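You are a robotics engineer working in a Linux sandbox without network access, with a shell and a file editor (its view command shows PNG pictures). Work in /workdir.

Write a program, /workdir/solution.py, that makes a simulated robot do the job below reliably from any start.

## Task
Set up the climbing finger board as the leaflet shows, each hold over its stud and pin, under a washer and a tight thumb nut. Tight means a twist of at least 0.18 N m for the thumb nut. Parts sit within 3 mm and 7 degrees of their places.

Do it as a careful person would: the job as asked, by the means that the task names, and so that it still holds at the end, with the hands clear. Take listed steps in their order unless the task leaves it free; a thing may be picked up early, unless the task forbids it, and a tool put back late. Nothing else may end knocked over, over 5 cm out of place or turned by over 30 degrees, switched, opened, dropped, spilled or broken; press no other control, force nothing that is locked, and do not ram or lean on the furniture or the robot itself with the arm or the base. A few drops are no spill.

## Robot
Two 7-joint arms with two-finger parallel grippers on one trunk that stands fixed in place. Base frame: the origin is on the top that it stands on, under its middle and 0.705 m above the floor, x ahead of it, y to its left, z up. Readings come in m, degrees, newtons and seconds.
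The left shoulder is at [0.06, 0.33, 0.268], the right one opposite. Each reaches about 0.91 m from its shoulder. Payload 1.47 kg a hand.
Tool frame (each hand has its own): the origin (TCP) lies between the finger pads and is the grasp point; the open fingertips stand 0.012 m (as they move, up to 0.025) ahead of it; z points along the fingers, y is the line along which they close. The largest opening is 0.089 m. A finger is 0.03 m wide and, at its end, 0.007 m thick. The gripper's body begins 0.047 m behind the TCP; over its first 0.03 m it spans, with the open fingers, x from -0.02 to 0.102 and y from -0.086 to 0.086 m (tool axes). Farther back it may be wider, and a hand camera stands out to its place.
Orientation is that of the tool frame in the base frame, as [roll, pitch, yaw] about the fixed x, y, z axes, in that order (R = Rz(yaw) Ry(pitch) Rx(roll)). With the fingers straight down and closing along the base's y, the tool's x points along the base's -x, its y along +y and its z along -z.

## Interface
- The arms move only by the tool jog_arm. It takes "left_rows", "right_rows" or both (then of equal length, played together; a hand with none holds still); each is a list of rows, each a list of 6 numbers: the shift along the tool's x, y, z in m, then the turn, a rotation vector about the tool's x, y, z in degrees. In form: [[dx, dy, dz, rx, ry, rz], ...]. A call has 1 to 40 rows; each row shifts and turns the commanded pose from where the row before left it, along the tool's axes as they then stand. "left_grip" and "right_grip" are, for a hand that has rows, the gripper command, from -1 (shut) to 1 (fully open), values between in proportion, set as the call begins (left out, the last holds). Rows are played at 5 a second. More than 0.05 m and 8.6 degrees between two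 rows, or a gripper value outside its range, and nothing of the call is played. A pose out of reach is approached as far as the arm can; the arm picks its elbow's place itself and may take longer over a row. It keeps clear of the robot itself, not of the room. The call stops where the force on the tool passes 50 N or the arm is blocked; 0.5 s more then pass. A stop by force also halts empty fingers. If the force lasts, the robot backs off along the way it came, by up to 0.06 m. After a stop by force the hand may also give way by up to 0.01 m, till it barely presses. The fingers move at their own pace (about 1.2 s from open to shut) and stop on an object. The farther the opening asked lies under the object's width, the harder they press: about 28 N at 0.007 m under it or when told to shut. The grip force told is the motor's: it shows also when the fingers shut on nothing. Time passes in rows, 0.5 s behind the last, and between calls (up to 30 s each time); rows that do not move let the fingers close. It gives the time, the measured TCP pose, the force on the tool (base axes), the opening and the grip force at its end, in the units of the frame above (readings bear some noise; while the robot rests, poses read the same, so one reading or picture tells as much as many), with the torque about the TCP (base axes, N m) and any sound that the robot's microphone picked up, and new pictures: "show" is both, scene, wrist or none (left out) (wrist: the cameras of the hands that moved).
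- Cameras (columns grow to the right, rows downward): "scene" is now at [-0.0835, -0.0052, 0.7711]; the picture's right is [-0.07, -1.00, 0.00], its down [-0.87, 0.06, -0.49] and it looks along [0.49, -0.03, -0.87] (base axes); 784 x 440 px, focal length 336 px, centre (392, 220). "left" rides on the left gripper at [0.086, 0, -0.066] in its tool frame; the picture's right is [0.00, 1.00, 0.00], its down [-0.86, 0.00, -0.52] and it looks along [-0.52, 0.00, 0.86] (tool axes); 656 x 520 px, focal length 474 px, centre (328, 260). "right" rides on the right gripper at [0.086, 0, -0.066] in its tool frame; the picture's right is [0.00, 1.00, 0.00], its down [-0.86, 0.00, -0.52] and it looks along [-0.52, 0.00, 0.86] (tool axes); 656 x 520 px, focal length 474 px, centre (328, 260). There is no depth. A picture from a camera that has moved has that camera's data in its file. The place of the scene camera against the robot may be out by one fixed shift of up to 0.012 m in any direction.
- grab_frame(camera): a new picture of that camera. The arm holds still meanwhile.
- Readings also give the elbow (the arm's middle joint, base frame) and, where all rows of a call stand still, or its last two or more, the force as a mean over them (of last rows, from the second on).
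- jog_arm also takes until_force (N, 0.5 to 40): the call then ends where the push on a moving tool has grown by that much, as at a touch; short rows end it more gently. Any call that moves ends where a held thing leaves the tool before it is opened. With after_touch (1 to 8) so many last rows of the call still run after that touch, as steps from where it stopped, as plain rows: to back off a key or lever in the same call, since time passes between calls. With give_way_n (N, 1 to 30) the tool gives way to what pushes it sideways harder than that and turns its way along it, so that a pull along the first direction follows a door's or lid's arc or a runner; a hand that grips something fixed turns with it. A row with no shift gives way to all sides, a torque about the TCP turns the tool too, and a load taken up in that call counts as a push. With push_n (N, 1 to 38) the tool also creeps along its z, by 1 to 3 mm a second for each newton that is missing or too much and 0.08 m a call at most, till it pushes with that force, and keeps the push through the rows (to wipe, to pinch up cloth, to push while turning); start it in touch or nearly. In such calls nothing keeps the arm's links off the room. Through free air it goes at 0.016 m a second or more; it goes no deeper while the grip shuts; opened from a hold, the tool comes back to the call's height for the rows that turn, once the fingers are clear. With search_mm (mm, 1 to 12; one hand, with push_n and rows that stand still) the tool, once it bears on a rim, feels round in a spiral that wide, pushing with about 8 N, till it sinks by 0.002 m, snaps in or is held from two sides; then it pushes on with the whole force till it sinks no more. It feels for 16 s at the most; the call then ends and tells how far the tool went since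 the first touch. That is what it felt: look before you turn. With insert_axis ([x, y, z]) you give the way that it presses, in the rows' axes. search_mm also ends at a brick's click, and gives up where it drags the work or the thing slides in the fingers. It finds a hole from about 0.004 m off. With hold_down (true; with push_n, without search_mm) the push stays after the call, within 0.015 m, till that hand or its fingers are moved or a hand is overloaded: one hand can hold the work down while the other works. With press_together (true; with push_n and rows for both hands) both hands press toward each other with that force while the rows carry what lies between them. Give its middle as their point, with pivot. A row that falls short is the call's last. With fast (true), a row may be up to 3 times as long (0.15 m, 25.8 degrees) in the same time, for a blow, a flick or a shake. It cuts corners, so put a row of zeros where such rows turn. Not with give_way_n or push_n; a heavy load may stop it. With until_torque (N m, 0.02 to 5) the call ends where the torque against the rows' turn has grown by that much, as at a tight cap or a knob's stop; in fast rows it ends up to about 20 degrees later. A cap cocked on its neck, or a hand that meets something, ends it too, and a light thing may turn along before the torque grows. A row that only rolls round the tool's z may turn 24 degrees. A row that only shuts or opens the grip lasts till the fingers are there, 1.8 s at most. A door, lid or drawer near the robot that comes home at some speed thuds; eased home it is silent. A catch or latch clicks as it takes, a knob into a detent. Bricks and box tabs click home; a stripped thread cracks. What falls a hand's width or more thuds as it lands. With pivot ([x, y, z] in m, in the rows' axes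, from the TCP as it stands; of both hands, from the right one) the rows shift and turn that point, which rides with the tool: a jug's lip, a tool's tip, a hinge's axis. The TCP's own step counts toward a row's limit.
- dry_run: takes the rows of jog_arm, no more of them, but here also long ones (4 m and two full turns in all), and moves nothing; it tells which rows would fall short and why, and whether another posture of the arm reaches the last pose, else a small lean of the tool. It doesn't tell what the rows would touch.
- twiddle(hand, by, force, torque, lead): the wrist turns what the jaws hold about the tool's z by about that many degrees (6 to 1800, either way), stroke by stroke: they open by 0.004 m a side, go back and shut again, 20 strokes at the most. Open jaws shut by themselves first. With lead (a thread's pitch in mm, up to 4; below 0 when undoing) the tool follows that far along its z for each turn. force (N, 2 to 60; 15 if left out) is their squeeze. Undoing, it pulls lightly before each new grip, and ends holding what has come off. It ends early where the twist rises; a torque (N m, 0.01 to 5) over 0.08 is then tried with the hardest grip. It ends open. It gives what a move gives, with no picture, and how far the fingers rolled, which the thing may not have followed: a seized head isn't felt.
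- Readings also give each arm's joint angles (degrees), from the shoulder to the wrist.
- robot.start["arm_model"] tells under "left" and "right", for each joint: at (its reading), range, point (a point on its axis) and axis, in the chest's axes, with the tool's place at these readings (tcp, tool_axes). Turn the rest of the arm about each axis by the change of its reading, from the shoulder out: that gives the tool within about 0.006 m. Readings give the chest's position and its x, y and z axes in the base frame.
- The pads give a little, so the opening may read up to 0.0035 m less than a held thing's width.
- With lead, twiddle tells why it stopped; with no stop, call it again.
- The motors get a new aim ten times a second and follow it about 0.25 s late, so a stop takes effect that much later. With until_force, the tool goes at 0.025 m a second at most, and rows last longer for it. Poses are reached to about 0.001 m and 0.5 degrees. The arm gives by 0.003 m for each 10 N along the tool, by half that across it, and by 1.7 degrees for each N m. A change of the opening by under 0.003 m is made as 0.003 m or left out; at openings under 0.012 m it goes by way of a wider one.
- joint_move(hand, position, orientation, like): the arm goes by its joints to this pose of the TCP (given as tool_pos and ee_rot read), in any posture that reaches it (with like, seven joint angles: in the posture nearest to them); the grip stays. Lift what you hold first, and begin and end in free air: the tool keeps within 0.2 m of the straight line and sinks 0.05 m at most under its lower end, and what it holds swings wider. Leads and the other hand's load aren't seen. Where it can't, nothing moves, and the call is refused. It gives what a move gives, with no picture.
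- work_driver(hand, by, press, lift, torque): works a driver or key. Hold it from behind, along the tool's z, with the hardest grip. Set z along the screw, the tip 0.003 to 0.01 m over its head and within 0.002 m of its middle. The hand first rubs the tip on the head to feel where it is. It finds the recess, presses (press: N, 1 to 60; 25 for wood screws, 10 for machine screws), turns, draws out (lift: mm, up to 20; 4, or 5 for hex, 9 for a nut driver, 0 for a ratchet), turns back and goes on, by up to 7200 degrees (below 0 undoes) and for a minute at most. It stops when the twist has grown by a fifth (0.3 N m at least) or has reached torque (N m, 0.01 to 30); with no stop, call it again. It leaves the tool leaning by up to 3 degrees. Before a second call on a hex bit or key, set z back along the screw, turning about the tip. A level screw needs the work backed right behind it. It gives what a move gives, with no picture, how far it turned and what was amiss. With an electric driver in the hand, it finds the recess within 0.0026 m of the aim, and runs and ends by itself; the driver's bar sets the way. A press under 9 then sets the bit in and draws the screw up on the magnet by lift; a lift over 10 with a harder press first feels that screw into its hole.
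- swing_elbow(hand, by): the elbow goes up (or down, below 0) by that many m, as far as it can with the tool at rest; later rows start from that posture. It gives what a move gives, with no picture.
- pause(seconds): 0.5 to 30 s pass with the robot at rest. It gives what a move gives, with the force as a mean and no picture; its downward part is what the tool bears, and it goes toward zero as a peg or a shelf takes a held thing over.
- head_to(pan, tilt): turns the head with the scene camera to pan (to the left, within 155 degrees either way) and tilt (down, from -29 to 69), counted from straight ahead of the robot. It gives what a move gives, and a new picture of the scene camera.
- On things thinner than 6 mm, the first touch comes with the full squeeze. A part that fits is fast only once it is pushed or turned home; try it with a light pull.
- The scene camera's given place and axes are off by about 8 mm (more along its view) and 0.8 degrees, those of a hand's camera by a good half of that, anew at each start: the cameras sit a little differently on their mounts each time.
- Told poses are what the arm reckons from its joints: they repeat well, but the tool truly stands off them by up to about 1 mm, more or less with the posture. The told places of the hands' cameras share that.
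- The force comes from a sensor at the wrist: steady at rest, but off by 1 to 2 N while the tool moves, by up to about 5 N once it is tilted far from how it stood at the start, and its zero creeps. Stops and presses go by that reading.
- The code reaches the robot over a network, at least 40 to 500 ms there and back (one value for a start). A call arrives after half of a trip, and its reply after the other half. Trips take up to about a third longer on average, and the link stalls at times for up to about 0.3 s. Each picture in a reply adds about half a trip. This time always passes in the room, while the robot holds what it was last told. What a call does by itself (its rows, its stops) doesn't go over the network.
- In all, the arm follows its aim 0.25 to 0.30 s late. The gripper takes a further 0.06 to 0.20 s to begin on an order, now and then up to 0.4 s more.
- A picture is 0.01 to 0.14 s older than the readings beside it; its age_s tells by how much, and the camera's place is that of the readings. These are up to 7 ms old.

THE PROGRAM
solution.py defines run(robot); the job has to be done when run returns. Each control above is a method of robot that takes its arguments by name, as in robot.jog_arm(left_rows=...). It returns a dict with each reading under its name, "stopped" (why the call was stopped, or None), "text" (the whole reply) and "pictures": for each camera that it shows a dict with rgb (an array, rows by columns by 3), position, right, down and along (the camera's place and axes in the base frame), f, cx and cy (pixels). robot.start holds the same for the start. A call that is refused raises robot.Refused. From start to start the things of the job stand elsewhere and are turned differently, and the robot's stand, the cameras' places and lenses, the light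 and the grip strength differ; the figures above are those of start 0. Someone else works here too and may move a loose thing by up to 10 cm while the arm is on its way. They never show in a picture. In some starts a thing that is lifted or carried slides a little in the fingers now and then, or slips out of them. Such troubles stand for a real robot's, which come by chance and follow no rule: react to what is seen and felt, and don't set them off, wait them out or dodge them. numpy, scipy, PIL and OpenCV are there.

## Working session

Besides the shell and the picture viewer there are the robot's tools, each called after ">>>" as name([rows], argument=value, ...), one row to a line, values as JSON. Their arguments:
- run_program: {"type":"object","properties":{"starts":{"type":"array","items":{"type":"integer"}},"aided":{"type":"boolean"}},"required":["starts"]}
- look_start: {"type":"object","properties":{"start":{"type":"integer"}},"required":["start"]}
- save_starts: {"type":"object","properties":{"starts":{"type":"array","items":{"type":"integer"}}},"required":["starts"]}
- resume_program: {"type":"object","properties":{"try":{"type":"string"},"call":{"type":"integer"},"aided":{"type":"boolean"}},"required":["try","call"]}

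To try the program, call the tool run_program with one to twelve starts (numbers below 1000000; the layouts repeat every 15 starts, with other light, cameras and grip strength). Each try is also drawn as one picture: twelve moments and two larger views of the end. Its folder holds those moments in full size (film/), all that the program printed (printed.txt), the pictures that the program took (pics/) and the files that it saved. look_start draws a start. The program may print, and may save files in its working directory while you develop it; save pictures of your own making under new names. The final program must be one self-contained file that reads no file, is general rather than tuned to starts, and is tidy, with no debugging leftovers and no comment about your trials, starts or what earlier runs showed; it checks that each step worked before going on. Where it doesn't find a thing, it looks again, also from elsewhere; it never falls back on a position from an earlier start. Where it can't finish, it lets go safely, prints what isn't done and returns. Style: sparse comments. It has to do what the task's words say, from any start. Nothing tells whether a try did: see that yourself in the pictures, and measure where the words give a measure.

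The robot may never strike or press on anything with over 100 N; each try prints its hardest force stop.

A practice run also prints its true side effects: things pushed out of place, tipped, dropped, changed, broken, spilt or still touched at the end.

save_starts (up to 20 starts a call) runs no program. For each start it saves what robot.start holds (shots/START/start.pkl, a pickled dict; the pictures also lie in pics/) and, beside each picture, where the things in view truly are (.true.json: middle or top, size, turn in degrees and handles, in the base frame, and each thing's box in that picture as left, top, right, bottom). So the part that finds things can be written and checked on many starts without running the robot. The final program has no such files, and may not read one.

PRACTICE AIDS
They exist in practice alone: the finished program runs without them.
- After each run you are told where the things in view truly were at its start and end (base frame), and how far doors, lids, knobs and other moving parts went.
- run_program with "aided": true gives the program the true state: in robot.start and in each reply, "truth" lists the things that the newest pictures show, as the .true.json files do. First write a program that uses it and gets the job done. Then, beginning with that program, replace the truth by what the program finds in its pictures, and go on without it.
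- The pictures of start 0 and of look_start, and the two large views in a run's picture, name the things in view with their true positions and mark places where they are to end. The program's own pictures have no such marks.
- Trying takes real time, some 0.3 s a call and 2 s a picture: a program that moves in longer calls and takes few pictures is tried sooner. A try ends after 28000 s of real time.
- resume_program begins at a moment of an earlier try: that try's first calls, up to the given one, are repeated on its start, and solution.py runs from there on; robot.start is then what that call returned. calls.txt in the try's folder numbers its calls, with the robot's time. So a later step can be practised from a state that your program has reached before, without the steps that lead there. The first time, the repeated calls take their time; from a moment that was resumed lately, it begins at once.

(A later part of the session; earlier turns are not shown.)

```bash
cd /workdir && cat src/h_survey.py src/i_plan.py
```

```text
# ---------------------------------------------------------------- getting to know the bench

STOCK = {**{shape: 1 for shape in [*RUNGS.values(), *HOLDS.values()]}, WASHER: 4, NUT: 4, PEG: 3}
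PLAN_MIDDLE, PLAN_SCALE = (0.134, 0.0443), 0.314    # the panel "from above" on the leaflet's face
LEAFLET_FACE = pose(turn(0, 59.8), (0, 0, 0.0055))
PEG_SEAT = 4 * MM
NUT_START = 7.5 * MM    # a nut rests this far over its seat until it is turned


def around(slant, first=0, count=8):
    return [(first + 360 * k / count, slant) for k in range(count)]


def paper_share(views, leaflet):
    """How white the worse of the two side margins of a leaflet in that place would be."""
    shares = []
    for side in (-1, 1):
        margin = apply(leaflet @ LEAFLET_FACE, [(side * x, y, 0) for x in (0.19, 0.2) for y in np.arange(0.01, 0.25, 0.01)])
        seen = [view.sample(view.likeness("white"), view.project(margin))[view.shows(view.project(margin))]
                for view in views]
        shares.append(np.concatenate(seen + [np.zeros(8)]).mean())
    return min(shares)


def read_plan(view, leaflet):
    """The steps as (shape, pose on the board) that the leaflet's last panel shows, or None."""
    face = leaflet @ LEAFLET_FACE @ flat_pose(*PLAN_MIDDLE, 0)
    shifts = np.array([(x, y, 0) for x in range(-6, 7) for y in range(-6, 7)]) * MM

    def sampled(image, points):
        drawn = np.array(points) * MM * PLAN_SCALE
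        return view.sample(image, view.project(apply(face, drawn + shifts[:, None]))).mean(1)

    rings = [circle(18, 12, (x, y, 0)) for x, y, _ in STUDS]
    coloured = np.max([view.likeness(colour) for colour in HOLDS], 0)
    pegs = np.array([sampled(view.likeness("purple"), circle(6, 4, (x, y, 0))) for x, y in PEG_HOLES])
    k = (sum(sampled(coloured, ring) for ring in rings) + np.sort(pegs, 0)[-3:].sum(0)).argmax()
    pegs, paper = pegs[:, k], sampled(view.smooth, [(x, y, 0) for x in (-185, 185) for y in (-50, 50)])[k]
    tints = np.float32([[sampled(view.smooth, ring)[k] / paper for ring in rings]])
    off_hue = np.abs(wrapped(cv2.cvtColor(tints, cv2.COLOR_RGB2HSV)[0, :, :1] - [COLOURS[c][0] for c in HOLDS]))
    colours = [list(HOLDS)[i] for i in off_hue.argmin(1)]
    if len(set(colours)) < 4 or off_hue.min(1).max() > 30 or np.sort(pegs)[-3] < np.sort(pegs)[-4] + 0.2:
        return None
    light = [sampled(view.smooth.mean(2), [(x, y, 0) for x in (-12, 0, 12)])[k] for y in DOWEL_ROWS]
    on_board = lambda x, y, z, yaw=0: flat_pose(x * MM, y * MM, z, yaw)
    washer_level = BOARD_TOP + HOLDS["red"].height
    return ([(shape, on_board(0, DOWEL_ROWS[i], BOARD_TOP)) for shape, i in zip(RUNGS.values(), np.argsort(light))]
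            + [(HOLDS[colour], on_board(x, y, BOARD_TOP, yaw)) for colour, (x, y, yaw) in zip(colours, STUDS)]
            + [(WASHER, on_board(x, y, washer_level)) for x, y, _ in STUDS]
            + [(NUT, on_board(x, y, washer_level + WASHER.height)) for x, y, _ in STUDS]
            + [(PEG, on_board(*PEG_HOLES[i], PEG_SEAT)) for i in sorted(np.argsort(pegs)[-3:])])


class Bench:
    """Finds the board, the leaflet and the parts, and keeps track of them."""

    def __init__(self, robot):
        self.room = Room()
        self.arms = [Arm(robot, hand, self.room) for hand in ("right", "left")]
        self.arms[0].other, self.arms[1].other = self.arms[::-1]
        self.steps = None

    def nearest_arm(self, point):
        return min(self.arms, key=lambda arm: np.linalg.norm(arm.kin.shoulder[:2] - point[:2]))

    def seek_board(self):
        for arm in self.arms:
            side = np.sign(arm.kin.shoulder[1])
            for x, y in ((0.42, 0.03), (0.42, 0.25), (0.62, 0.1), (0.25, 0.1), (0.45, -0.18), (0.62, 0.35)):
                view = arm.observe(np.array([x, y * side, 0]), 0.5, [(0, 0), (90 * side, 15), (180, 15)])
                board = find_board(view) if view else None
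                if board is not None:
                    return arm, flat_pose(*board[:2, 3], 0, heading(board[:, 0]))
            arm.park()
        raise Trouble("the finger board was not found")

    def seek_leaflet(self, arm, board):
        """Looks across the board to each of its sides; returns the pictures and the leaflet's pose."""
        for side in (90, 0, 180, -90):
            way, views = heading(board[:, 0]) + side, []
            target = board[:3, 3] + turn(2, way) @ (0.2, 0, 0.1)
            for slant, aside in ((35, 0), (25, -35), (25, 35)):
                views += filter(None, [arm.observe(target, 0.5, [(way + 180 + aside, slant)])])
                fits = find_panels(LEAFLET, views, 6) if len(views) > 1 else []
                fits = [f for f in fits if apply(inv(f.pose), views[0].eye)[1] < 0 and paper_share(views, f.pose) > 0.5]
                found = max(fits, key=lambda f: f.score * f.seen, default=None)
                if found and found.score > 0.5:
                    return views, found.pose
        raise Trouble("the leaflet was not found")

    def calibrate(self, arm, board):
        """Finds the camera's true mount, and the board as this arm reckons it, from pictures of the peg holes."""
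        target, yaw = apply(board, (0, -0.04, BOARD_TOP)), heading(board[:, 0])
        views = []
        for reach, bearing, slant, roll in ((0.26, 0, 0, -90), (0.22, -90, 35, -90), (0.22, 0, 35, 0), (0.24, 90, 20, 90),
                                            (0.22, 180, 35, 180), (0.24, -90, 20, 135), (0.24, 45, 25, -135),
                                            (0.24, 135, 25, -45), (0.3, 0, 0, 45)):
            stations = [(yaw + bearing + more, slant) for more in (0, 20, -20)]
            views += filter(None, [arm.observe(target, reach, stations, [yaw + roll + more for more in (0, 20, -20)])])
            if len(views) >= 6:
                arm.mount = MOUNT
                starts = [T for T in map(find_board, views[:3]) if T is not None]
                start = flat_pose(*np.mean(starts, 0)[:2, 3], 0, heading(starts[0][:, 0])) if starts else board
                found = fit(BOARD, start, views, (8, 8, 0.7, 0.03, 0.03, 2), reaches=(22, 16, 10, 6, 4, 2.5, 2, 2),
                            calibrate=True)
                if found.holes > 0.8:
                    arm.board, arm.calibrated = found.pose, True
                    return
        raise Trouble(f"the {arm.hand} camera could not be calibrated")

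    def read_leaflet(self, arm):
        leaflet = self.room.leaflet
        target = apply(leaflet @ LEAFLET_FACE, (*PLAN_MIDDLE, 0))
        facing = heading(-leaflet[:, 1])
        for reach, aside, slant in ((0.26, 0, 45), (0.22, -25, 40), (0.3, 25, 40), (0.2, 0, 35)):
            view = arm.observe(target, reach, [(facing + aside + more, slant) for more in (0, -15, 15)])
            self.steps = view and read_plan(view, fit(LEAFLET, leaflet, [view], (3, 3, 1, 0.3, 0.3, 0.5)).pose)
            if self.steps:
                return
        raise Trouble("the leaflet could not be read")

    def survey(self):
        for arm in self.arms:
            arm.must_jog(shifted(arm.tcp, UP * max(0.36 - arm.tcp[2, 3], 0)), opening=FULL_OPENING)
        self.arms[1].park()
        first, board = self.seek_board()
        self.room.add_slab(BOARD, board)
        views, self.room.leaflet = self.seek_leaflet(first, board)
        for arm in (first, first.other):
            arm.other.park()
            self.calibrate(arm, board)
            if arm is first:
                self.room.slabs, self.room.posts = [], []
                self.room.add_slab(BOARD, arm.board)
                self.room.leaflet = fit(LEAFLET, self.room.leaflet, views, (8, 8, 0.3, 0.01, 0.01, 2)).pose
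                self.read_leaflet(arm)
                for each in self.arms:
                    each.fence()
            self.survey_side(arm)

    def survey_side(self, arm):
        """Looks over the bench at the end of the board that is nearer to this arm."""
        side = np.sign(apply(inv(arm.board), arm.kin.shoulder - arm.other.kin.shoulder + arm.board[:3, 3])[0])
        yaw, views = heading(arm.board[:, 0]), []
        for x, y, bearing in ((0.17, -0.1, -90), (0.17, 0.1, -45), (0.36, 0.1, 90), (0.36, -0.13, 180), (0.32, -0.02, 0)):
            target = apply(arm.board, (side * x, y, 0))
            stations = [(yaw + 90 - side * (90 - bearing) + more, 15) for more in (0, 40, -40)]
            view = arm.observe(target, 0.38, stations) or arm.observe(target, 0.38, around(30))
            views += filter(None, [view])
        for found in find_panels(MAT, views)[:1]:
            trays = [fit(TRAY, found.pose @ flat_pose(0, 0, 0, turned), views, (3, 3, 1, 0.1, 0.1, 1), reaches=(3, 2))
                     for turned in (0, 180)]
            tray = max(trays, key=lambda f: f.holes)
            if found.score > 0.4:
                self.room.add_slab(*((TRAY, tray.pose) if tray.holes > 0.4 else (MAT, found.pose)))
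        self.refresh(views)

    def refresh(self, views):
        """Updates the parts from new pictures. One that is not where it was stays on the list until it turns up."""
        for shape in STOCK:
            parts = [part for part in self.room.parts if part.shape is shape and part is not views[0].arm.load]
            for part in parts:
                showing = [view for view in views if view.sees(part.middle, 25)]
                if showing and not part.placed:
                    found = refit(shape, part.pose, showing, (3, 3, 2, 4, 4, 6), (8, 5, 3, 2))
                    part.doubted = not found.convincing
                    if found.convincing and len(showing) > 1:
                        part.move(self.room.settled(shape, found.pose))
            sure = [part for part in parts if not part.doubted]
            if len(sure) < STOCK[shape]:
                for found in find_parts(shape, views, [part.pose for part in sure]):
                    new = Part(shape, self.room.settled(shape, found.pose))
                    if not self.room.bears(new):
                        continue
                    doubted = sorted((np.linalg.norm(p.middle - new.middle), k) for k, p in enumerate(self.room.parts)
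                                     if p.shape is shape and p.doubted)
                    crowded = sum(p.shape is shape for p in self.room.parts) >= STOCK[shape]
                    if doubted and (crowded or doubted[0][0] < 0.11):
                        self.room.parts[doubted[0][1]].move(new.pose)
                        self.room.parts[doubted[0][1]].doubted = False
                    elif not crowded:
                        self.room.parts.append(new)

    def views_of(self, arm, point, reach):
        """Pictures of one place from three sides."""
        first = heading(arm.kin.shoulder - point)
        views = [arm.observe(point, reach, [(first + bearing + more, slant) for more in (0, 30, -30)])
                 for bearing, slant in ((0, 8), (-70, 25), (70, 25))]
        return list(filter(None, views))

    def look_around(self, point, reach=0.3):
        arm = self.nearest_arm(point)
        self.take_turn(arm)
        views = self.views_of(arm, point, reach)
        if len(views) > 1:
            self.refresh(views)
        note('look_around', point, len(views), [(p.shape.name, p.middle * 1e3) for p in self.room.parts if p.doubted], len(self.room.parts))  #D

    def find_doubted(self):
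        """Looks again for each part that was moved, let go or missed since the last time."""
        for part in self.room.parts:
            for reach in (0.27, 0.42):
                if part.doubted and part.sought is not part.pose:
                    self.look_around(part.middle, reach)
            part.sought = part.pose if part.doubted else None

    def loose(self, shape):
        return [part for part in self.room.parts if part.shape is shape and not part.placed and not part.doubted]

    def hunt(self, shape):
        """Looks for a part where such parts were last seen, and then all over the bench."""
        board = self.arms[0].board
        lost = [part.middle * (1, 1, 0) for part in self.room.parts if part.shape is shape and part.doubted]
        home = apply(board, (-0.3 if shape in [*HOLDS.values(), *RUNGS.values()] else 0.3, 0, 0))
        places = [apply(board, (x, y, 0)) for x in np.arange(-0.48, 0.5, 0.16) for y in (-0.17, 0.03, 0.2)]
        places = [p for p in places if self.room.clearance(p) > 0.03]
        places.sort(key=lambda p: min(np.linalg.norm(p - q) for q in lost + [home]))
        for point in lost + places:
            self.look_around(point)
            if self.loose(shape):
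                return
        raise Lost(f"a {shape.name} is nowhere to be seen")

    def take_turn(self, arm):
        arm.other.park()
        arm.rise()
        if not arm.load and arm.opening < FULL_OPENING - 4 * MM:
            arm.set_opening(FULL_OPENING)


# ---------------------------------------------------------------- choosing a grasp

MOST_SLANT = 69    # of the tool against the plumb line


@dataclass(eq=False)
class Pinch:
    """A line through a part, in its own frame, along which the fingers can close."""
    centre: np.ndarray
    axes: np.ndarray    # of the tool, before it leans
    width: float
    depths: tuple    # how far past the line the fingertips may reach, in mm, best first
    cost: float = 0.0

    def tool(self, lean, aside, depth):
        return pose(self.axes @ turn(1, lean), self.centre) @ pose(p=(-aside * MM, 0, depth * MM - tip_reach(self.width)))


@lru_cache(None)
def pinches(shape):
    middle = shape.middle
    if shape is WASHER:
        return [Pinch(middle, hand_down(yaw), 22 * MM, (4.5, 3, 1.4)) for yaw in range(0, 360, 30)]
    if shape is NUT:
        return ([Pinch(UP * 10 * MM, hand_down(yaw), 28.4 * MM, (6.5, 4.5, 3)) for yaw in range(15, 360, 30)]
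                + [Pinch(middle, turn(0, side), shape.height, (7, 3), 1) for side in (90, -90)])
    if shape is PEG:
        return [Pinch(UP * z * MM, hand_down(yaw), 25 * MM, (10, 7, 4.5), cost)
                for yaw in range(0, 360, 30) for z, cost in ((56, 0), (63, 0.4), (46, 0.4))]
    if shape in RUNGS.values():
        depth = middle[2] / MM
        return [pinch for yaw in (0, 180) for x in (0, -12, 12, -24, 24, -36, 36) for pinch in (
            Pinch(middle + (x * MM, 0, 0), hand_down(yaw), 24 * MM, (depth - 3, depth / 2 - 1), abs(x) * 0.03),
            *(Pinch(middle + (x * MM, side * 9 * MM, 0), turn(0, -90 * side) @ hand_down(yaw), shape.height, (4,),
                    1 + abs(x) * 0.03) for side in (-1, 1)))]
    ring, found = shape.points[np.isclose(shape.points[:, 2], 8 * MM)], []
    for yaw in range(0, 360, 10):
        R = hand_down(yaw)
        a, b = (np.average(ring, 0, np.exp(side * ring @ R[:, 1] / (0.3 * MM))) for side in (1, -1))
        width, skew = np.ptp(ring @ R[:, 1]), angle_between(a - b, R[:, 1])
        if skew < 9 and width < 76 * MM:
            found.append(Pinch((a + b) / 2 - UP * MM, R, width, (4.8, 3.2), skew * 0.08 + (width / MM - 50) * 0.03))
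    return found


def approach(T):
    """The way by which the fingers leave a part without rubbing it."""
    return unit(UP - T[:3, 1] * T[2, 1])


@dataclass(eq=False)
class Plan:
    arm: Arm
    part: Part
    tool: np.ndarray    # in the part's frame
    width: float
    opening: float    # for the way down to the part
    goal: np.ndarray    # of the part
    release: float    # opening at the goal
    cost: float
    mounts: bool = False


def fingertips(T, width):
    return apply(T, block((-15, 15), (-width / 2 / MM - 6, width / 2 / MM + 6), (tip_reach(width) / MM,)))


def rounded(T, step):
    return np.round(np.r_[T[:3, :3].ravel() * 20, T[:3, 3] / step] + 0.13).astype(int).tobytes()


class Planner:
    """Looks for the easiest way for one arm to take a part from where it lies to one of several goals."""

    def __init__(self, room, arm, part):
        self.room, self.arm, self.part = room, arm, part
        self.tightness, self.strains, self.in_range = {}, {}, {}

    def room_for(self, T, width, plays):
        """The cost of the tightness around the hand at T, and the opening to come or go with."""
        key = rounded(T, 0.3 * MM), width, plays
        if key in self.tightness:
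            return self.tightness[key]
        tips, best = fingertips(T, width), (np.inf, None)
        clear = min(tips[:, 2].min(), self.room.gap(tips, self.room.slabs, 0.01).min()) > 0.4 * MM
        for k, play in enumerate(plays if clear else ()):
            opening = min(width + play * MM, FULL_OPENING)
            surface, things = self.room.hand_gaps(T, (width, opening), self.part)
            for by in (0.012, 0.025, 0.045) if min(surface, things) > 0.4 * MM else ():
                things = min(things, self.room.hand_gaps(shifted(T, approach(T) * by), (opening,), self.part)[1])
            cost = 0.3 * k + 0.4 * max(2 - surface / MM, 0) + 0.15 * max(4 - things / MM, 0)
            if surface > 0.4 * MM and things > 0.8 * MM and cost < best[0]:
                best = cost, opening
            if best[0] < 0.3 * (k + 1):
                break
        self.tightness[key] = best
        return best

    def strain(self, T, grip=None):
        """The cost of the arm's posture for coming straight down to T."""
        key = rounded(T, 0.03)
        if key not in self.strains:
            above = self.arm.raised(T, None if grip is None else self.part, grip)
            self.strains[key] = self.arm.best_posture(above, [T])[1]
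        return self.strains[key]

    def reachable(self, T):
        key = rounded(T, 0.015)
        if key not in self.in_range:
            self.in_range[key] = (angle_between(T[:3, 2], -UP) < MOST_SLANT
                                  and len(self.arm.kin.postures(shifted(T, UP * 0.04))) > 0)
        return self.in_range[key]

    def arrival(self, tool, width, goals):
        """The best of the goals, each given as (cost, pose), with its whole cost and the opening to leave with."""
        options = []
        for cost, goal in goals:
            T = goal @ tool
            if len(options) < 5 and self.reachable(T):
                tight, opening = self.room_for(T, width, (10, 6))
                if tight < np.inf and self.strain(T, inv(tool)) < np.inf:
                    options.append((cost + tight + self.strain(T, inv(tool)), goal, opening))
                    if options[-1][0] < cost + 0.8:
                        break
        return min(options, key=lambda option: option[0], default=(np.inf, None, None))

    def search(self, goals_for, mounts=False, limit=np.inf):
        """goals_for(tool, width, start) lists the goals for a grasp of the part that lies at start."""
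        shape, T = self.part.shape, self.part.pose
        if shape in (WASHER, PEG) and T[2, 2] < 0.99:
            T = T @ pose(turn(2, heading(T[2, :3])))
        candidates = []
        for start in [T, T @ shape.half_turn(0)][:1 + shape.reversible]:
            for pinch in pinches(shape):
                for lean in [*range(-180, 180, 10), 67]:
                    R = start[:3, :3] @ pinch.axes @ turn(1, lean)
                    slant, off_axis = angle_between(R[:, 2], -UP), angle_between(R[:, 2], -start[:3, 2])
                    if slant < MOST_SLANT and not (mounts and off_axis > MOST_SLANT) and abs(R[2, 1]) < 0.5:
                        cost = pinch.cost + 0.02 * (off_axis + slant) + 3 * abs(R[2, 1])
                        candidates.append((cost + 0.001 * turn_between(R, self.arm.tcp), start, pinch, lean))
        best, found = None, 0
        for cost, start, pinch, lean in sorted(candidates, key=lambda c: c[0]):
            if cost + 0.6 + 0.15 * found > limit:
                break
            if not self.reachable(start @ pinch.tool(lean, 0, pinch.depths[0])):
                continue
            shifts = sorted((0.05 * abs(aside) + 0.2 * (pinch.depths[0] - depth), aside, depth)
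                            for aside in (0, -5, 5, -10, 10) for depth in pinch.depths)
            tried = 0
            for extra, aside, depth in shifts:
                tool = pinch.tool(lean, aside, depth)
                if cost + extra + 0.6 > limit or tried > 2:
                    break
                tight, opening = self.room_for(start @ tool, pinch.width, (14, 9, 5))
                if cost + extra + tight + 0.6 >= limit:
                    continue
                total = cost + extra + tight + self.strain(start @ tool)
                if total + 0.3 >= limit:
                    break
                tried += 1
                more, goal, release = self.arrival(tool, pinch.width, goals_for(tool, pinch.width, start))
                found += more < np.inf
                if total + more < limit:
                    limit, back = total + more, inv(self.part.pose) @ start
                    best = Plan(self.arm, self.part, back @ tool, pinch.width, opening, goal @ inv(back), release,
                                limit, mounts)
        return best

    def direct(self, target, limit=np.inf):
        """A plan that ends with the part at its place on the board; a washer is let go a little above it."""
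        shape = self.part.shape
        target = shifted(self.arm.board @ target, UP * NUT_START * (shape is NUT))

        def goals(tool, width, start):
            if not shape.round:
                return [(0, target @ flat_pose(0, 0, 0, yaw)) for yaw in (0, 180)[:1 + shape.reversible]]
            now, then = heading((start @ tool)[:, 1]), heading((target @ tool)[:, 1])
            drop = max(3.5 * MM - fingertips(tool, width)[:, 2].min(), 2 * MM) if shape is WASHER else 0
            return [(max(drop - 6 * MM, 0) * 300, target @ flat_pose(0, 0, drop, yaw - then))
                    for yaw in sorted(range(0, 360, 30), key=lambda yaw: abs(wrapped(yaw - now))) if drop < 10 * MM]

        return self.search(goals, True, limit)

    def spots(self, away_from, count=5):
        """Free places near the middle of the bench; on the board itself only for want of better."""
        room, shape = self.room, self.part.shape
        size = shape.size if shape is PEG else np.linalg.norm((shape.points - shape.middle)[:, :2], axis=1).max()
        holes = apply(self.arm.board, np.c_[PEG_HOLES, np.zeros(6)] * MM)[:, :2]
        steps, places = np.arange(-0.16, 0.161, 0.01), []
        for slab in room.slabs:
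            grid = apply(inv(slab.back), [(x, y, slab.high) for x in steps for y in steps])
            places.append(grid[slab.beside(grid) < -size - 0.012])
        places = np.vstack(places)
        free = np.minimum(room.gap(places + UP * 5 * MM, room.things(self.part), 0.09), room.clearance(places) - 0.04)
        free = np.minimum(free, cKDTree(holes).query(places[:, :2])[0] - 0.005) - size
        cost = np.linalg.norm(places - self.arm.board[:3, 3], axis=1) + 12 * np.maximum(0.04 - free, 0)
        cost[places[:, 2] > BOARD_TOP / 2] += np.inf if shape is PEG or away_from is not None else 0.3
        cost[free < 0.006] = np.inf
        if away_from is not None:
            cost[np.linalg.norm(places - away_from, axis=1) < 0.13] = np.inf
        spots = []
        while len(spots) < count and cost.min() < np.inf:
            spots.append(places[cost.argmin()])
            cost[np.linalg.norm(places - spots[-1], axis=1) < 0.08] = np.inf
        return spots

    def resting_goals(self, tilts, away_from=None):
        """A lister of goals on free spots, with the part's axis at one of the tilts, given as (cost, degrees)."""
        shape, spots = self.part.shape, self.spots(away_from)

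        def goals(tool, width, start):
            axis, found = start[:3, 2], []
            toward = axis if axis[2] > -0.9 else -(start @ tool)[:3, 2] + 0.05 * (start @ tool)[:3, 0]
            for cost, tilt in tilts:
                R = swing(axis, turn(2, heading(toward)) @ turn(1, tilt) @ UP) @ start[:3, :3]
                lift = 0.5 * MM - ((shape.points - shape.middle) @ R[2]).min()
                if angle_between(R @ tool[:3, 2], -UP) < MOST_SLANT:
                    found += [(cost + 0.2 * k, pose(turn(2, yaw) @ R, spot + UP * lift) @ pose(p=-shape.middle))
                              for k, spot in enumerate(spots) for yaw in (0, 45, -45, 90, -90, 135, -135, 180)]
            return found

        return goals

    def aside(self, tilts, away_from=None, limit=np.inf):
        """A plan that sets the part down on a free spot, for a better grasp or to be out of the way."""
        return self.search(self.resting_goals(tilts, away_from), False, limit)

    def unload(self):
        """A plan that sets down the part that the arm holds."""
        arm, tool = self.arm, inv(self.arm.grip)
        for tilts in (righting_tilts(self.part.shape), [(0, 90)]):
            goals = self.resting_goals(tilts)(tool, arm.opening, arm.tcp @ arm.grip)
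            cost, goal, release = self.arrival(tool, arm.opening, goals)
            if goal is not None:
                return Plan(arm, self.part, tool, arm.opening, release, goal, release, cost)
        return None


def righting_tilts(shape):
    """Tilts from which a part that is let go comes to stand upright, each with its cost."""
    return [(0, 0)] if shape is PEG else [(0, 0), (1, 15), (2, 25)] + [(3, 35), (4, 45)] * (shape is not NUT)
```

```bash
cd /workdir && cat src/j_job.py; cat solution.py dev.py hook.py dv.py t.py build.py lg.sh
```

```text
# ---------------------------------------------------------------- doing the job

PITCH = 1.25    # mm
TIGHT = 0.27    # N m
SQUEEZE = 10 * MM
ATTEMPTS = 12


def entry_level(shape):
    """The height at which a part first meets what it goes on or into."""
    return BOARD_TOP if shape is PEG else DOWEL_TOP if shape in RUNGS.values() else STUD_TOP


def lined_up(shape, T, goal):
    """The goal; for a round part that is at T, with the spin that it has."""
    return pose(swing(T[:3, 2], goal[:3, 2]) @ T[:3, :3], goal[:3, 3]) if shape.round else goal


def seen_at(shape, goal, views):
    """The fit, if the pictures show such a part at the goal."""
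    guesses = [goal @ flat_pose(0, 0, 0, spin) for spin in ((0, 10, 20) if shape is NUT else (0,))]
    found = best_fit(shape, guesses, views, doubts=(2, 2, 2, 3, 3, 10), reaches=(8, 5, 3, 2))
    off = inv(goal) @ found.pose
    turned = angle_between(off[:3, 2], UP) if shape.round else turn_between(off, np.eye(4))
    note('seen_at', shape.name, show(off), 'sc %.2f h %.2f seen %.2f' % (found.score, found.holes, found.seen))  #D
    near = np.abs(apply(off, shape.middle) - shape.middle).max() < 2.2 * MM
    return found if found.score > 0.55 and near and turned < 5 else None


class Job(Bench):
    def __init__(self, robot):
        super().__init__(robot)
        self.done = {}    # the part of each finished step

    def on_board(self, part):
        return self.room.slabs[0].beside(part.middle) < 0

    def plan_with(self, parts, make):
        """The best plan that make(planner, limit) gives for one of the parts, with the nearer arm if it can."""
        nearest = self.nearest_arm(parts[0].middle)
        for arm in (nearest, nearest.other):
            arm.other.park()
            best = None
            for part in parts:
                if not best or best.cost > 4:
                    best = make(Planner(self.room, arm, part), best.cost if best else np.inf) or best
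            if best:
                return best
        return None

    def plan_aside(self, parts, away_from=None):
        shape = parts[0].shape
        return (self.plan_with(parts, lambda planner, limit: planner.aside(righting_tilts(shape), away_from, limit))
                or self.plan_with(parts, lambda planner, limit: planner.aside([(0, 90)], away_from, limit)))

    def choose(self, shape, target):
        """The next move toward the target: straight there, by way of a better grasp, or to clear the way."""
        if not self.loose(shape):
            self.hunt(shape)
        others = [part for kind in STOCK if kind is not shape for part in self.loose(kind)]
        for stray in filter(self.on_board, others):
            plan = self.plan_aside([stray], apply(self.arms[0].board, target[:3, 3]))
            if plan:
                return plan
        reach = lambda part: np.linalg.norm(self.nearest_arm(part.middle).kin.shoulder[:2] - part.middle[:2])
        parts = sorted(self.loose(shape), key=lambda part: reach(part) - 0.3 * abs(part.pose[2, 2]))
        for group in filter(None, (list(filter(self.on_board, parts)), parts)):
            plan = self.plan_with(group, lambda planner, limit: planner.direct(target, limit))
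            if plan and not plan.part.moved:
                plan = Planner(self.room, plan.arm, plan.part).aside(righting_tilts(shape), limit=plan.cost - 2.5) or plan
            plan = plan or self.plan_aside(group)
            if plan:
                return plan
        crowding = [(other.solid.gap(part.middle) - 0.6 * other.middle[2], other, part)
                    for part in parts for other in others + parts if other is not part]
        for gap, other, part in sorted(crowding, key=lambda entry: entry[0]):
            plan = gap < 0.07 and self.plan_aside([other], part.middle)
            if plan:
                return plan
        raise Lost(f"no grasp reaches the {shape.name}")

    def track(self, part, views):
        """Refines the part's pose from close by."""
        found = refit(part.shape, part.pose, views, (3, 3, 1.5, 3, 3, 8), (12, 8, 5, 3, 2))
        moved = np.linalg.norm(apply(found.pose, part.shape.middle) - part.middle)
        note('track', part.shape.name, show(found.pose), 'sc %.2f h %.2f seen %.2f moved %.1f turn %.1f' % (found.score, found.holes, found.seen, moved * 1e3, turn_between(found.pose, part.pose)))  #D
        if not found.convincing or moved > 5 * MM:
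            raise Trouble(f"the {part.shape.name} is not where it was")
        part.move(found.pose)

    def pick(self, plan):
        arm, part = plan.arm, plan.part
        self.take_turn(arm)
        T = part.pose @ plan.tool
        arm.go(arm.raised(T), [T])
        views = [arm.look()]
        self.track(part, views)
        T = part.pose @ plan.tool
        top = apply(part.pose, part.shape.points)[:, 2].max()
        near = shifted(T, approach(T) * (top + 6 * MM - fingertips(T, plan.width)[:, 2].min()))
        arm.must_jog(near, step=0.005, opening=plan.opening, until_force=6)
        self.track(part, views + [arm.look()])
        T = part.pose @ plan.tool
        way = approach(T) * distance(T, near)
        arm.must_jog(shifted(T, way), T, step=0.003, until_force=6)
        arm.set_opening(plan.width - SQUEEZE)
        note('closed %.1f of %.1f' % (arm.opening * 1e3, plan.width * 1e3), 'F', arm.force, show(inv(T) @ arm.tcp))  #D
        if not -5 * MM < arm.opening - plan.width < 3 * MM:
            arm.set_opening(plan.opening)
            raise Trouble(f"the fingers missed the {part.shape.name}")
        arm.load, arm.grip = part, inv(plan.tool)
        arm.must_jog(shifted(arm.tcp, way), step=0.005)
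        arm.rise()

    def sight_load(self, arm):
        """Sees how the part sits in the fingers, where it may have slid."""
        shape, view, axes = arm.load.shape, arm.look(), arm.tcp[:3, :3]
        spin = 1 if shape.round else 4
        found = fit(shape, arm.tcp @ arm.grip, [view], (1.5, 0.3, 0.7, 1, 3, spin), axes)
        middle, back = arm.grip @ pose(p=shape.middle), pose(p=-shape.middle)
        slides = [arm.tcp @ nudged(middle, (x * MM, 0, z * MM, 0, np.radians(tilt), 0)) @ back
                  for x in (-6, 0, 6) for z in (0, 3, 7) for tilt in (-12, 0, 12)]
        slid = best_fit(shape, slides, [view], doubts=(4, 0.4, 2, 1.5, 8, spin), axes=axes)
        for f in (found, slid): g = inv(arm.tcp) @ f.pose @ inv(back); note('in hand', shape.name, (g[:3, 3] - middle[:3, 3]) * 1e3, np.degrees(rotvec(g[:3, :3] @ middle[:3, :3].T)), 'sc %.2f h %.2f seen %.2f open %.1f' % (f.score, f.holes, f.seen, arm.opening * 1e3))  #D
        if slid.merit > found.merit + 0.1:
            found = slid
        if found.convincing:
            arm.grip = inv(arm.tcp) @ found.pose

    def tool_for(self, arm, goal, above=0.0):
        return shifted(lined_up(arm.load.shape, arm.tcp @ arm.grip, goal), UP * above) @ inv(arm.grip)

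    def bring(self, plan, above):
        """Carries the part to that height over its goal."""
        arm, T = plan.arm, plan.goal @ plan.tool
        arm.go(arm.raised(T, arm.load, arm.grip), [T])
        if not arm.jog(shifted(T, UP * above), step=0.005, until_force=5):
            arm.must_jog(shifted(arm.tcp, UP * 0.01))
        self.sight_load(arm)
        if plan.mounts:
            if min(self.room.hand_gaps(self.tool_for(arm, plan.goal), (arm.opening,), arm.load)) < -MM:
                raise Trouble(f"the {arm.load.shape.name} has slid too far in the fingers")
        arm.must_jog(self.tool_for(arm, plan.goal, above))

    def let_go(self, arm, opening):
        part, arm.load = arm.load, None
        part.move(arm.tcp @ arm.grip)
        part.doubted = True
        arm.set_opening(opening)
        arm.must_jog(shifted(arm.tcp, approach(arm.tcp) * 0.03), step=0.006)

    def set_aside(self, plan):
        self.bring(plan, 0.012)
        plan.arm.jog(self.tool_for(plan.arm, plan.goal, -2 * MM), step=0.0012, until_force=3)
        plan.part.moved = True
        self.let_go(plan.arm, plan.release)

    def mount(self, plan):
        arm, shape, goal = plan.arm, plan.part.shape, plan.goal
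        entry = arm.board[2, 3] + entry_level(shape) - goal[2, 3]
        self.bring(plan, entry + 4 * MM)
        for _ in range(3):
            arm.jog(self.tool_for(arm, goal, 0 if shape is WASHER else -2.5 * MM), step=0.002, until_force=6)
            left = (arm.tcp @ arm.grip)[2, 3] - goal[2, 3]
            note('left %.1f of %.1f' % (left * 1e3, entry * 1e3), 'F', arm.force, 'T', arm.torque, 'off', show(inv(goal) @ arm.tcp @ arm.grip))  #D
            if left < 2.5 * MM:
                return self.let_go(arm, plan.release)
            arm.jog(shifted(arm.tcp, UP * 3 * MM))
            self.sight_load(arm)
            arm.jog(self.tool_for(arm, goal, left + 3 * MM))
        raise Trouble(f"the {shape.name} does not go home")

    def confirm(self, arm, shape, goal):
        """The part's pose if it is at the goal, seen from where the hand is or else from two sides."""
        views = [arm.look()]
        arm.rise()
        found = seen_at(shape, goal, views + [arm.look()])
        if not found:
            self.take_turn(arm)
            found = seen_at(shape, goal, self.views_of(arm, apply(goal, shape.middle), 0.2))
        return found and lined_up(shape, found.pose, goal)

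    def straddle(self, arm, nut):
        """Sets the open fingers beside two flats of a nut, with the arm free to turn it."""
        def way(pinch):
            T = nut.pose @ pinch.tool(0, 0, pinch.depths[0])
            return arm.raised(T), [T @ pose(turn(2, roll)) for roll in (0, 60, 120, 180, 210)]

        arm.rise()
        above, then = min(map(way, pinches(NUT)[:12]), key=lambda option: arm.best_posture(*option)[1])
        arm.go(above, then)
        arm.must_jog(then[0], step=0.005, opening=0.044, until_force=6)
        note('straddle', arm.q, show(arm.tcp))  #D

    def screw(self, arm, nut, seat):
        """Turns a nut down until it is tight on its washer."""
        for _ in range(3):
            self.straddle(arm, nut)
            grip, turned = inv(arm.tcp) @ nut.pose, 0.0
            needed = (nut.pose[2, 3] - seat[2, 3]) / MM / PITCH * 360
            while turned < needed + 720:
                turned += arm.call("twiddle", hand=arm.hand, by=600, lead=PITCH, torque=TIGHT)["fingers rolled"] or 60
                nut.move(lined_up(NUT, arm.tcp @ grip, shifted(seat, UP * max(needed - turned, 0) / 360 * PITCH * MM)))
                note('turned %.0f of %.0f' % (turned, needed), arm.q, 'rated %.1f' % arm.rated(arm.q[None], True)[0], show(arm.tcp))  #D
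                if arm.stopped:
                    break
                if arm.rated(arm.q[None], True)[0] > 1.5:
                    self.straddle(arm, nut)
            tight = "torque asked for" in (arm.stopped or "")
            if tight: measure(self, arm)  #D
            if tight and turned < needed - 540:
                arm.call("twiddle", hand=arm.hand, by=-max(turned, 90), lead=-PITCH, force=40)
                arm.set_opening(0.044)
            arm.must_jog(shifted(arm.tcp, UP * 0.03), step=0.006)
            if tight and turned >= needed - 540 and self.confirm(arm, NUT, seat) is not None:
                return nut.move(seat)
            self.take_turn(arm)
            views = self.views_of(arm, nut.middle, 0.2)
            fits = [seen_at(NUT, shifted(seat, UP * NUT_START * share), views) for share in (0, 0.5, 1)]
            if not any(fits):
                raise Trouble("the thumb nut has come off its stud")
            found = max(filter(None, fits), key=lambda f: f.merit).pose
            nut.move(lined_up(NUT, found, shifted(seat, UP * (found[2, 3] - seat[2, 3]))))
        raise Lost("a thumb nut does not come tight")

    def recover(self):
        """Empties the hands and takes them out from among the parts."""
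        for arm in self.arms:
            for _ in range(3):
                try:
                    arm.rise()
                    plan = arm.load and Planner(self.room, arm, arm.load).unload()
                    if plan:
                        self.set_aside(plan)
                    if not arm.load:
                        break
                except Trouble as trouble:
                    note('RECOVER', trouble)  #D
                    continue
            if arm.load:
                arm.jog(shifted(arm.tcp, -UP * arm.tcp[2, 3]), step=0.004, until_force=4)
                self.let_go(arm, arm.opening + 8 * MM)

    def attempt(self, shape, target):
        """Makes one move toward the target; returns the part once it is there for good."""
        self.find_doubted()
        plan = self.choose(shape, target)
        arm, part, goal = plan.arm, plan.part, plan.arm.board @ target
        note('PLAN', part.shape.name, plan.mounts, arm.hand, 'cost %.1f' % plan.cost, show(part.pose @ plan.tool), '->', show(plan.goal @ plan.tool), 'open %.0f' % (plan.opening * 1e3))  #D
        try:
            self.pick(plan)
            self.mount(plan) if plan.mounts else self.set_aside(plan)
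        except Trouble as trouble:
            note('TROUBLE', trouble)  #D
            part.doubted = True
            self.recover()
        if not plan.mounts or np.linalg.norm(part.pose[:2, 3] - goal[:2, 3]) > 0.02:
            return None
        T = self.confirm(arm, shape, shifted(goal, UP * NUT_START * (shape is NUT)))
        if T is None:
            return None
        part.move(T)
        if shape is NUT:
            self.screw(arm, part, goal)
        part.placed, part.doubted = True, False
        return part

    def do_step(self, k):
        shape, target = self.steps[k]
        for _ in range(ATTEMPTS):
            try:
                part = self.attempt(shape, target)
            except Lost:
                raise
            except Trouble as trouble:
                note('TROUBLE', trouble)  #D
                self.recover()
                continue
            if part:
                self.done[k] = part
                return
        raise Lost(f"the {shape.name} could not be put in place")

    def inspect(self):
        """Looks the board over, and reopens each step whose part is not at its place."""
        board = self.arms[0].board
        arm = self.nearest_arm(board[:3, 3])
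        self.take_turn(arm)
        views = self.views_of(arm, apply(board, UP * BOARD_TOP), 0.34)
        for k, part in list(self.done.items()):
            goal = arm.board @ self.steps[k][1]
            if part.shape is WASHER or seen_at(part.shape, goal, views):
                continue
            if not seen_at(part.shape, goal, self.views_of(arm, part.middle, 0.2)):
                part.placed, part.doubted = False, True
                del self.done[k]

    def work(self):
        self.survey()
        self.build()

    def build(self):
        for _ in range(3):
            for k in range(len(self.steps)):
                if k not in self.done:
                    save_state(self, f'state{k}.pkl'); note('STEP', k)  #D
                    self.do_step(k)
            self.inspect()
            if len(self.done) == len(self.steps):
                return
        raise Lost("the board is not as the leaflet shows")

    def withdraw(self):
        self.recover()
        for arm in self.arms:
            arm.park()

    def undone(self):
        if not self.steps:
            return "the whole set-up"
        return ", ".join(shape.name for k, (shape, _) in enumerate(self.steps) if k not in self.done)


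def run(robot):
    job = Job(robot)
    try:
        job.work()
    except Trouble as trouble:
        print(f"Stopped: {trouble}. Not done: {job.undone()}.")
    try:
        job.withdraw()
    except Trouble as trouble:
        print(f"The arms are not parked: {trouble}.")
    save_state(job)  #D
exec(open('/workdir/dev.py').read());exec(open('/workdir/hook.py').read())
MEASURE[0]=1
_run=run
def run(robot): _run(robot)
import pickle,glob,os
SRC=''.join(open(f).read() for f in sorted(glob.glob('/workdir/src/*.py')))
exec(compile(SRC,'src','exec'))
np.set_printoptions(precision=4,suppress=True,linewidth=170)
from scipy.optimize import least_squares
# development hooks: log calls, save pictures and state
import time as _t
_LOG=open('log.txt','w',buffering=1);_N=[0];_T0=_t.process_time();_CALLS=[0];_NOW=[0]
def note(*a): print(f'[{_CALLS[0]} p{_N[0]} t{_NOW[0]:.0f} c{_t.process_time()-_T0:.0f}]',*a,file=_LOG)
def show(T): return 'p%s r%s'%(' '.join('%.1f'%x for x in T[:3,3]*1e3).join('[]'),' '.join('%.1f'%x for x in Rotation.from_matrix(T[:3,:3]).as_euler('xyz',degrees=True)).join('[]'))
np.set_printoptions(precision=2,suppress=True,linewidth=200)
def _look(self):
    r=self.robot.grab_frame(camera=self.hand);p=r['pictures'][self.hand];_CALLS[0]+=1
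    d=dict(p,opening=self.opening,hand=self.hand,mount=self.mount,board=self.board,q=self.q,tcp=self.tcp,truth=r.get('truth'),load=self.load and self.load.shape.name,grip=self.grip,parts=[(x.shape.name,x.pose) for x in self.room.parts])
    d['rgb']=cv2.imencode('.png',p['rgb'])[1]
    pickle.dump(d,open(f'p{_N[0]:03d}.pkl','wb'));v=View(p,self);v.n=_N[0];_N[0]+=1
    return v
Arm.look=_look
_read=Arm.read
def read(self,reply): _read(self,reply);_NOW[0]=reply['time_s']
Arm.read=read
_call=Arm.call
def call(self,control,**a):
    try: reply=_call(self,control,**a);_CALLS[0]+=1
    except Refusal as e: note('REFUSED',e);raise
    except Trouble as e: _CALLS[0]+=1;note('SLIP',control,self.stopped,self.opening,show(self.tcp));raise
    if control=='twiddle':
        if 'fingers rolled' not in reply:
            import re;note('KEYS',list(reply));reply['fingers rolled']=float(re.search(r'fingers rolled: (\S+)',reply['text']).group(1))
    extra=' '.join(l for l in self.text.splitlines() if not l.startswith(('left_','right_','time_s','chest','head pan')))
    if self.stopped or control not in('jog_arm','joint_move') or any(w in extra for w in('leant','heard','sound','short','touch')):
        note('  ',self.hand,control,{k:v for k,v in a.items() if 'rows' not in k and k not in('like','hand','position','orientation')},'|',str(self.stopped)[:100],'|',extra.replace(str(self.stopped),'~')[:200],'F',self.force,'z%.1f'%(self.tcp[2,3]*1e3))
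    return reply
Arm.call=call
def save_state(job,name='state.pkl'):
    r=job.room
    pickle.dump(dict(leaflet=r.leaflet,slabs=[s.__dict__ for s in r.slabs],posts=[s.__dict__ for s in r.posts],parts=[(p.shape.name,p.pose,p.placed) for p in r.parts],
      arms=[(a.mount,a.board,a.q) for a in job.arms],steps=[(s.name,T) for s,T in job.steps or []],calls=_CALLS[0],done={k:r.parts.index(p) for k,p in getattr(job,'done',{}).items()},doubted=[p.doubted for p in r.parts]),open(name,'wb'))
def load_state(job,name):
    d=pickle.load(open(name,'rb'));r=job.room;by={s.name:s for s in STOCK}
    def sol(x): s=Solid.__new__(Solid);s.__dict__.update(x);return s
    r.leaflet=d['leaflet'];r.slabs=[sol(x) for x in d['slabs']];r.posts=[sol(x) for x in d['posts']];r.parts=[]
    for n,T,pl in d['parts']: p=Part(by[n],T);p.placed=pl;r.parts.append(p)
    for a,(m,b,q) in zip(job.arms,d['arms']): a.mount,a.board,a.calibrated=m,b,True;a.fence()
    job.steps=[(by[n],T) for n,T in d['steps']];_CALLS[0]=d['calls']
    job.done={k:r.parts[i] for k,i in d.get('done',{}).items()}
    for p,x in zip(r.parts,d.get('doubted',[])): p.doubted=x
    return d
MEASURE=[0]
def measure(job,arm):
    if not MEASURE[0]: return
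    MEASURE[0]+=1;sign=1 if MEASURE[0]%2 else -1
    if MEASURE[0]>3: return
    T0=arm.tcp;t0=arm.torque[2];arm.set_opening(0.0);out=[('closed',round(arm.torque[2]-t0,2))]
    for k in range(14):
        arm.call('jog_arm',**{arm.hand+'_rows':[[0,0,0,0,0,sign*(1. if k<6 else 2.)],STILL,STILL]})
        out.append((round(float(np.degrees(rotvec(T0[:3,:3].T@arm.tcp[:3,:3])[2])),1),round(float(arm.torque[2]-t0),2)))
        if abs(out[-1][1])>.42: break
    note('MEASURE',sign,out)
    arm.set_opening(0.044)
    if sign<0: arm.call('twiddle',hand=arm.hand,by=120,lead=PITCH,torque=TIGHT)
exec(open('/workdir/dev.py').read())
from ld import L,S,uv,xy
from mont import mont
import time,sys
class FA:
    def __init__(s): s.mount=MOUNT.copy();s.opening=.089;s.calibrated=False;s.board=None
def load(run,ids,arm):
    out=[]
    for i in ids:
        p=L(run,i);arm.opening=p.get('opening',.089);out.append(View(p,arm))
    return out
def show(T): return 'p%s rpy%s'%(np.round(T[:3,3]*1e3,2),np.round(Rotation.from_matrix(T[:3,:3]).as_euler('xyz',degrees=True),2))
def overlay(view,items,zoom=1,box=None,gamma=1):
    im=np.ascontiguousarray(view.rgb[:,:,::-1]);o=np.zeros(2)
    if gamma!=1: im=(255*(im/255.)**gamma).astype(np.uint8)
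    if box is not None:
        c=view.project(box[0]) if len(box[0])==3 else np.array(box[0]);o=np.round(c-np.array(box[1:])/2)
        im=cv2.warpAffine(im,np.array([[1,0,-o[0]],[0,1,-o[1]]]),tuple(box[1:]))
    im=cv2.resize(im,None,fx=zoom,fy=zoom,interpolation=cv2.INTER_CUBIC)
    for shape,T in items:
        for P,N,k in shape.edges(apply(inv(T),view.eye),(5 if zoom>2 else 4)/view.scale(apply(T,shape.middle))):
            if not len(P): continue
            px=view.project(apply(T,P))
            for p,ok in zip(px,view.shows(px)):
                q=(p-o+.5)*zoom-.5
                if np.abs(q).max()<5000: cv2.circle(im,tuple(np.round(q*8).astype(int)),8 if zoom>1.5 else 4,(255,255,0) if ok else (255,0,255),-1,cv2.LINE_AA,3)
    return im
B0=flat_pose(.416,.093,0,45)
def calib(run,ids):
    arm=FA();V=load(run,ids,arm)
    f=fit(BOARD,B0,V,(5,5,1,.1,.1,2),reaches=(20,14,10,6,4,2.5,2,2),calibrate=True);arm.calibrated=True
    for v in V: v.covered=None
    return arm,f,V
def grid(im,low,step,every=20):
    im=np.ascontiguousarray(np.nan_to_num(im)[::-1,:,::-1].astype(np.uint8));h,w=im.shape[:2]
    for g in range(-600,700,every):
        x=int(round((g*MM-low[0])/step));y=h-1-int(round((g*MM-low[1])/step))
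        cv2.line(im,(x,0),(x,8),(0,0,255));cv2.putText(im,str(g),(x,18),0,.33,(255,0,0));cv2.line(im,(0,y),(8,y),(0,0,255));cv2.putText(im,str(g),(9,y),0,.33,(255,0,0))
    return im
def mosaic(V,plane,low,high,step):
    st=[]
    for v in V:
        im,ok=v.flattened(plane,low,high,step);im[~ok]=np.nan;st.append(im)
    import warnings;warnings.simplefilter('ignore')
    return grid(np.nanmedian(st,0),low,step)
def rp(run,i,arms=None):
    p=pickle.load(open(glob.glob(f'/workdir/runs/{run}*/p{i:03d}.pkl')[0],'rb'));p['rgb']=cv2.imdecode(p['rgb'],1)
    a=FA() if arms is None else arms[p['hand']]
    if arms is None: a.mount=p['mount'];a.calibrated=not np.array_equal(p['mount'],MOUNT);a.board=p['board']
    a.opening=p['opening'];a.load=None;v=View(p,a);v.p=p;return v
def state(run,name='state.pkl'): return pickle.load(open(glob.glob(f'/workdir/runs/{run}*/{name}')[0],'rb'))
BY={s.name:s for s in STOCK}
def pics(run,ids,out='v/a.png',cols=5,scale=.5,items=None):
    ims=[]
    for i in ids:
        v=rp(run,i);ims.append(overlay(v,items) if items else v.rgb[:,:,::-1].copy())
    mont(ims,cols,out,scale,list(ids))
class FR:
    class Refused(Exception): pass
    def __init__(s,i=4): s.start=S(i)
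def bench(run,name='state.pkl'):
    job=Bench(FR()) if 'Job' not in globals() else Job(FR());d=state(run,name);r=job.room
    def sol(x): s=Solid.__new__(Solid);s.__dict__.update(x);return s
    r.leaflet=d['leaflet'];r.slabs=[sol(x) for x in d['slabs']];r.posts=[sol(x) for x in d['posts']];r.parts=[]
    for n,T,pl in d['parts']: p=Part(BY[n],T);p.placed=pl;r.parts.append(p)
    for a,(m,b,q) in zip(job.arms,d['arms']):
        a.mount,a.board,a.calibrated,a.q=m,b,True,q;a.tcp=a.kin.tool(q)
        if hasattr(a,'fence'): a.fence()
    job.steps=[(BY[n],T) for n,T in d['steps']];return job
from dv import *
import time,sys
import dv
dv.note=lambda *a:None
RUNS={i:'013_start%d'%i for i in (0,5,8,9,10,11,12,13,14)};RUNS.update({i:'012_start%d'%i for i in (1,2,3,4,6,7)})
def park(a):
    q=a.best_posture(pose(hand_down(0),a.kin.shoulder+(0.36,0.18*np.sign(a.kin.shoulder[1]),0.1)))[0]
    if q is not None: a.q=q;a.tcp=a.kin.tool(q)
Arm.park=park
def flatten(job,p,T):
    if p.shape.reversible and T[2,2]<0: T=T@p.shape.half_turn(0)
    if angle_between(T[:3,2],UP)<(20 if p.shape is WASHER else 9 if p.shape.reversible else 4):
        T=pose(swing(T[:3,2],UP)@T[:3,:3],apply(T,p.shape.middle))@pose(p=-p.shape.middle)
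    p.move(job.room.settled(p.shape,T))
def play(job,steps):
    out=[]
    for shape,target in steps:
        if not job.loose(shape): continue
        for n in range(5):
            t=time.time()
            try: plan=job.choose(shape,target)
            except Lost as e: out.append(f'!!NONE {shape.name} {[p.middle.round(3) for p in job.loose(shape)]}');job.room.parts.remove(job.loose(shape)[0]);break
            part,arm=plan.part,plan.arm;T=part.pose@plan.tool;G=plan.goal@plan.tool;sh=part.shape
            out.append(('' if plan.mounts else 'ASIDE%s '%(plan.goal[:3,3]*100).round())+f'{sh.name.split()[-1][0] if sh.round else sh.name[:3]}{arm.hand[0].upper()} {plan.cost:.1f}'+(f' s{angle_between(T[:3,2],-UP):.0f}/{angle_between(G[:3,2],-UP):.0f}' if min(-T[2,2],-G[2,2])<.99 else '')+(f' {time.time()-t:.0f}s' if time.time()-t>2 else ''))
            arm.q=arm.best_posture(arm.raised(G))[0];arm.tcp=arm.kin.tool(arm.q)
            if plan.mounts: part.move(arm.board@target);part.placed=True;break
            T=plan.goal
            if angle_between(T[:3,2],UP)<50: T=pose(swing(T[:3,2],UP)@T[:3,:3],apply(T,sh.middle))@pose(p=-sh.middle);T[2,3]=apply(plan.goal,sh.points)[:,2].min()-.0005
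            part.move(T)
    return out
if __name__=='__main__':
  for s in map(int,sys.argv[1:]):
    job=bench(RUNS[s]);t0=time.time()
    for p in job.room.parts: flatten(job,p,p.pose)
    print(s,' | '.join(play(job,job.steps)),round(time.time()-t0),flush=True)
import glob,sys
parts=[''.join(l for l in open(f) if not l.rstrip().endswith('#D')).strip('\n') for f in sorted(glob.glob('/workdir/src/*.py'))]
open(sys.argv[1],'w').write('\n\n\n'.join(parts)+'\n')
#!/bin/bash
# lg.sh run start from to : log lines between call numbers
awk -v a=$3 -v b=$4 '{n=substr($1,2)+0; if(n>=a&&n<=b) print}' /workdir/runs/$1*_start$2/log.txt | sed -E 's/ t[0-9]+ c[0-9]+\]/]/; s/np.float64//g; s/stopped in row ([0-9]+) \((left|right) hand\): /row\1 /; s/the force on the tool changed by as much as was asked[^|]*/TOUCH /; s/(left|right) joints allow a turn about the tool.s z of: \[[^]]*\]//; s/; the commanded pose[^|]*//; s/the twist at the wrist rose to the torque asked for/TIGHT/; s/, .lead.: 1.25, .torque.: 0.27//; s/ +/ /g' | cut -c1-${5:-200}
```

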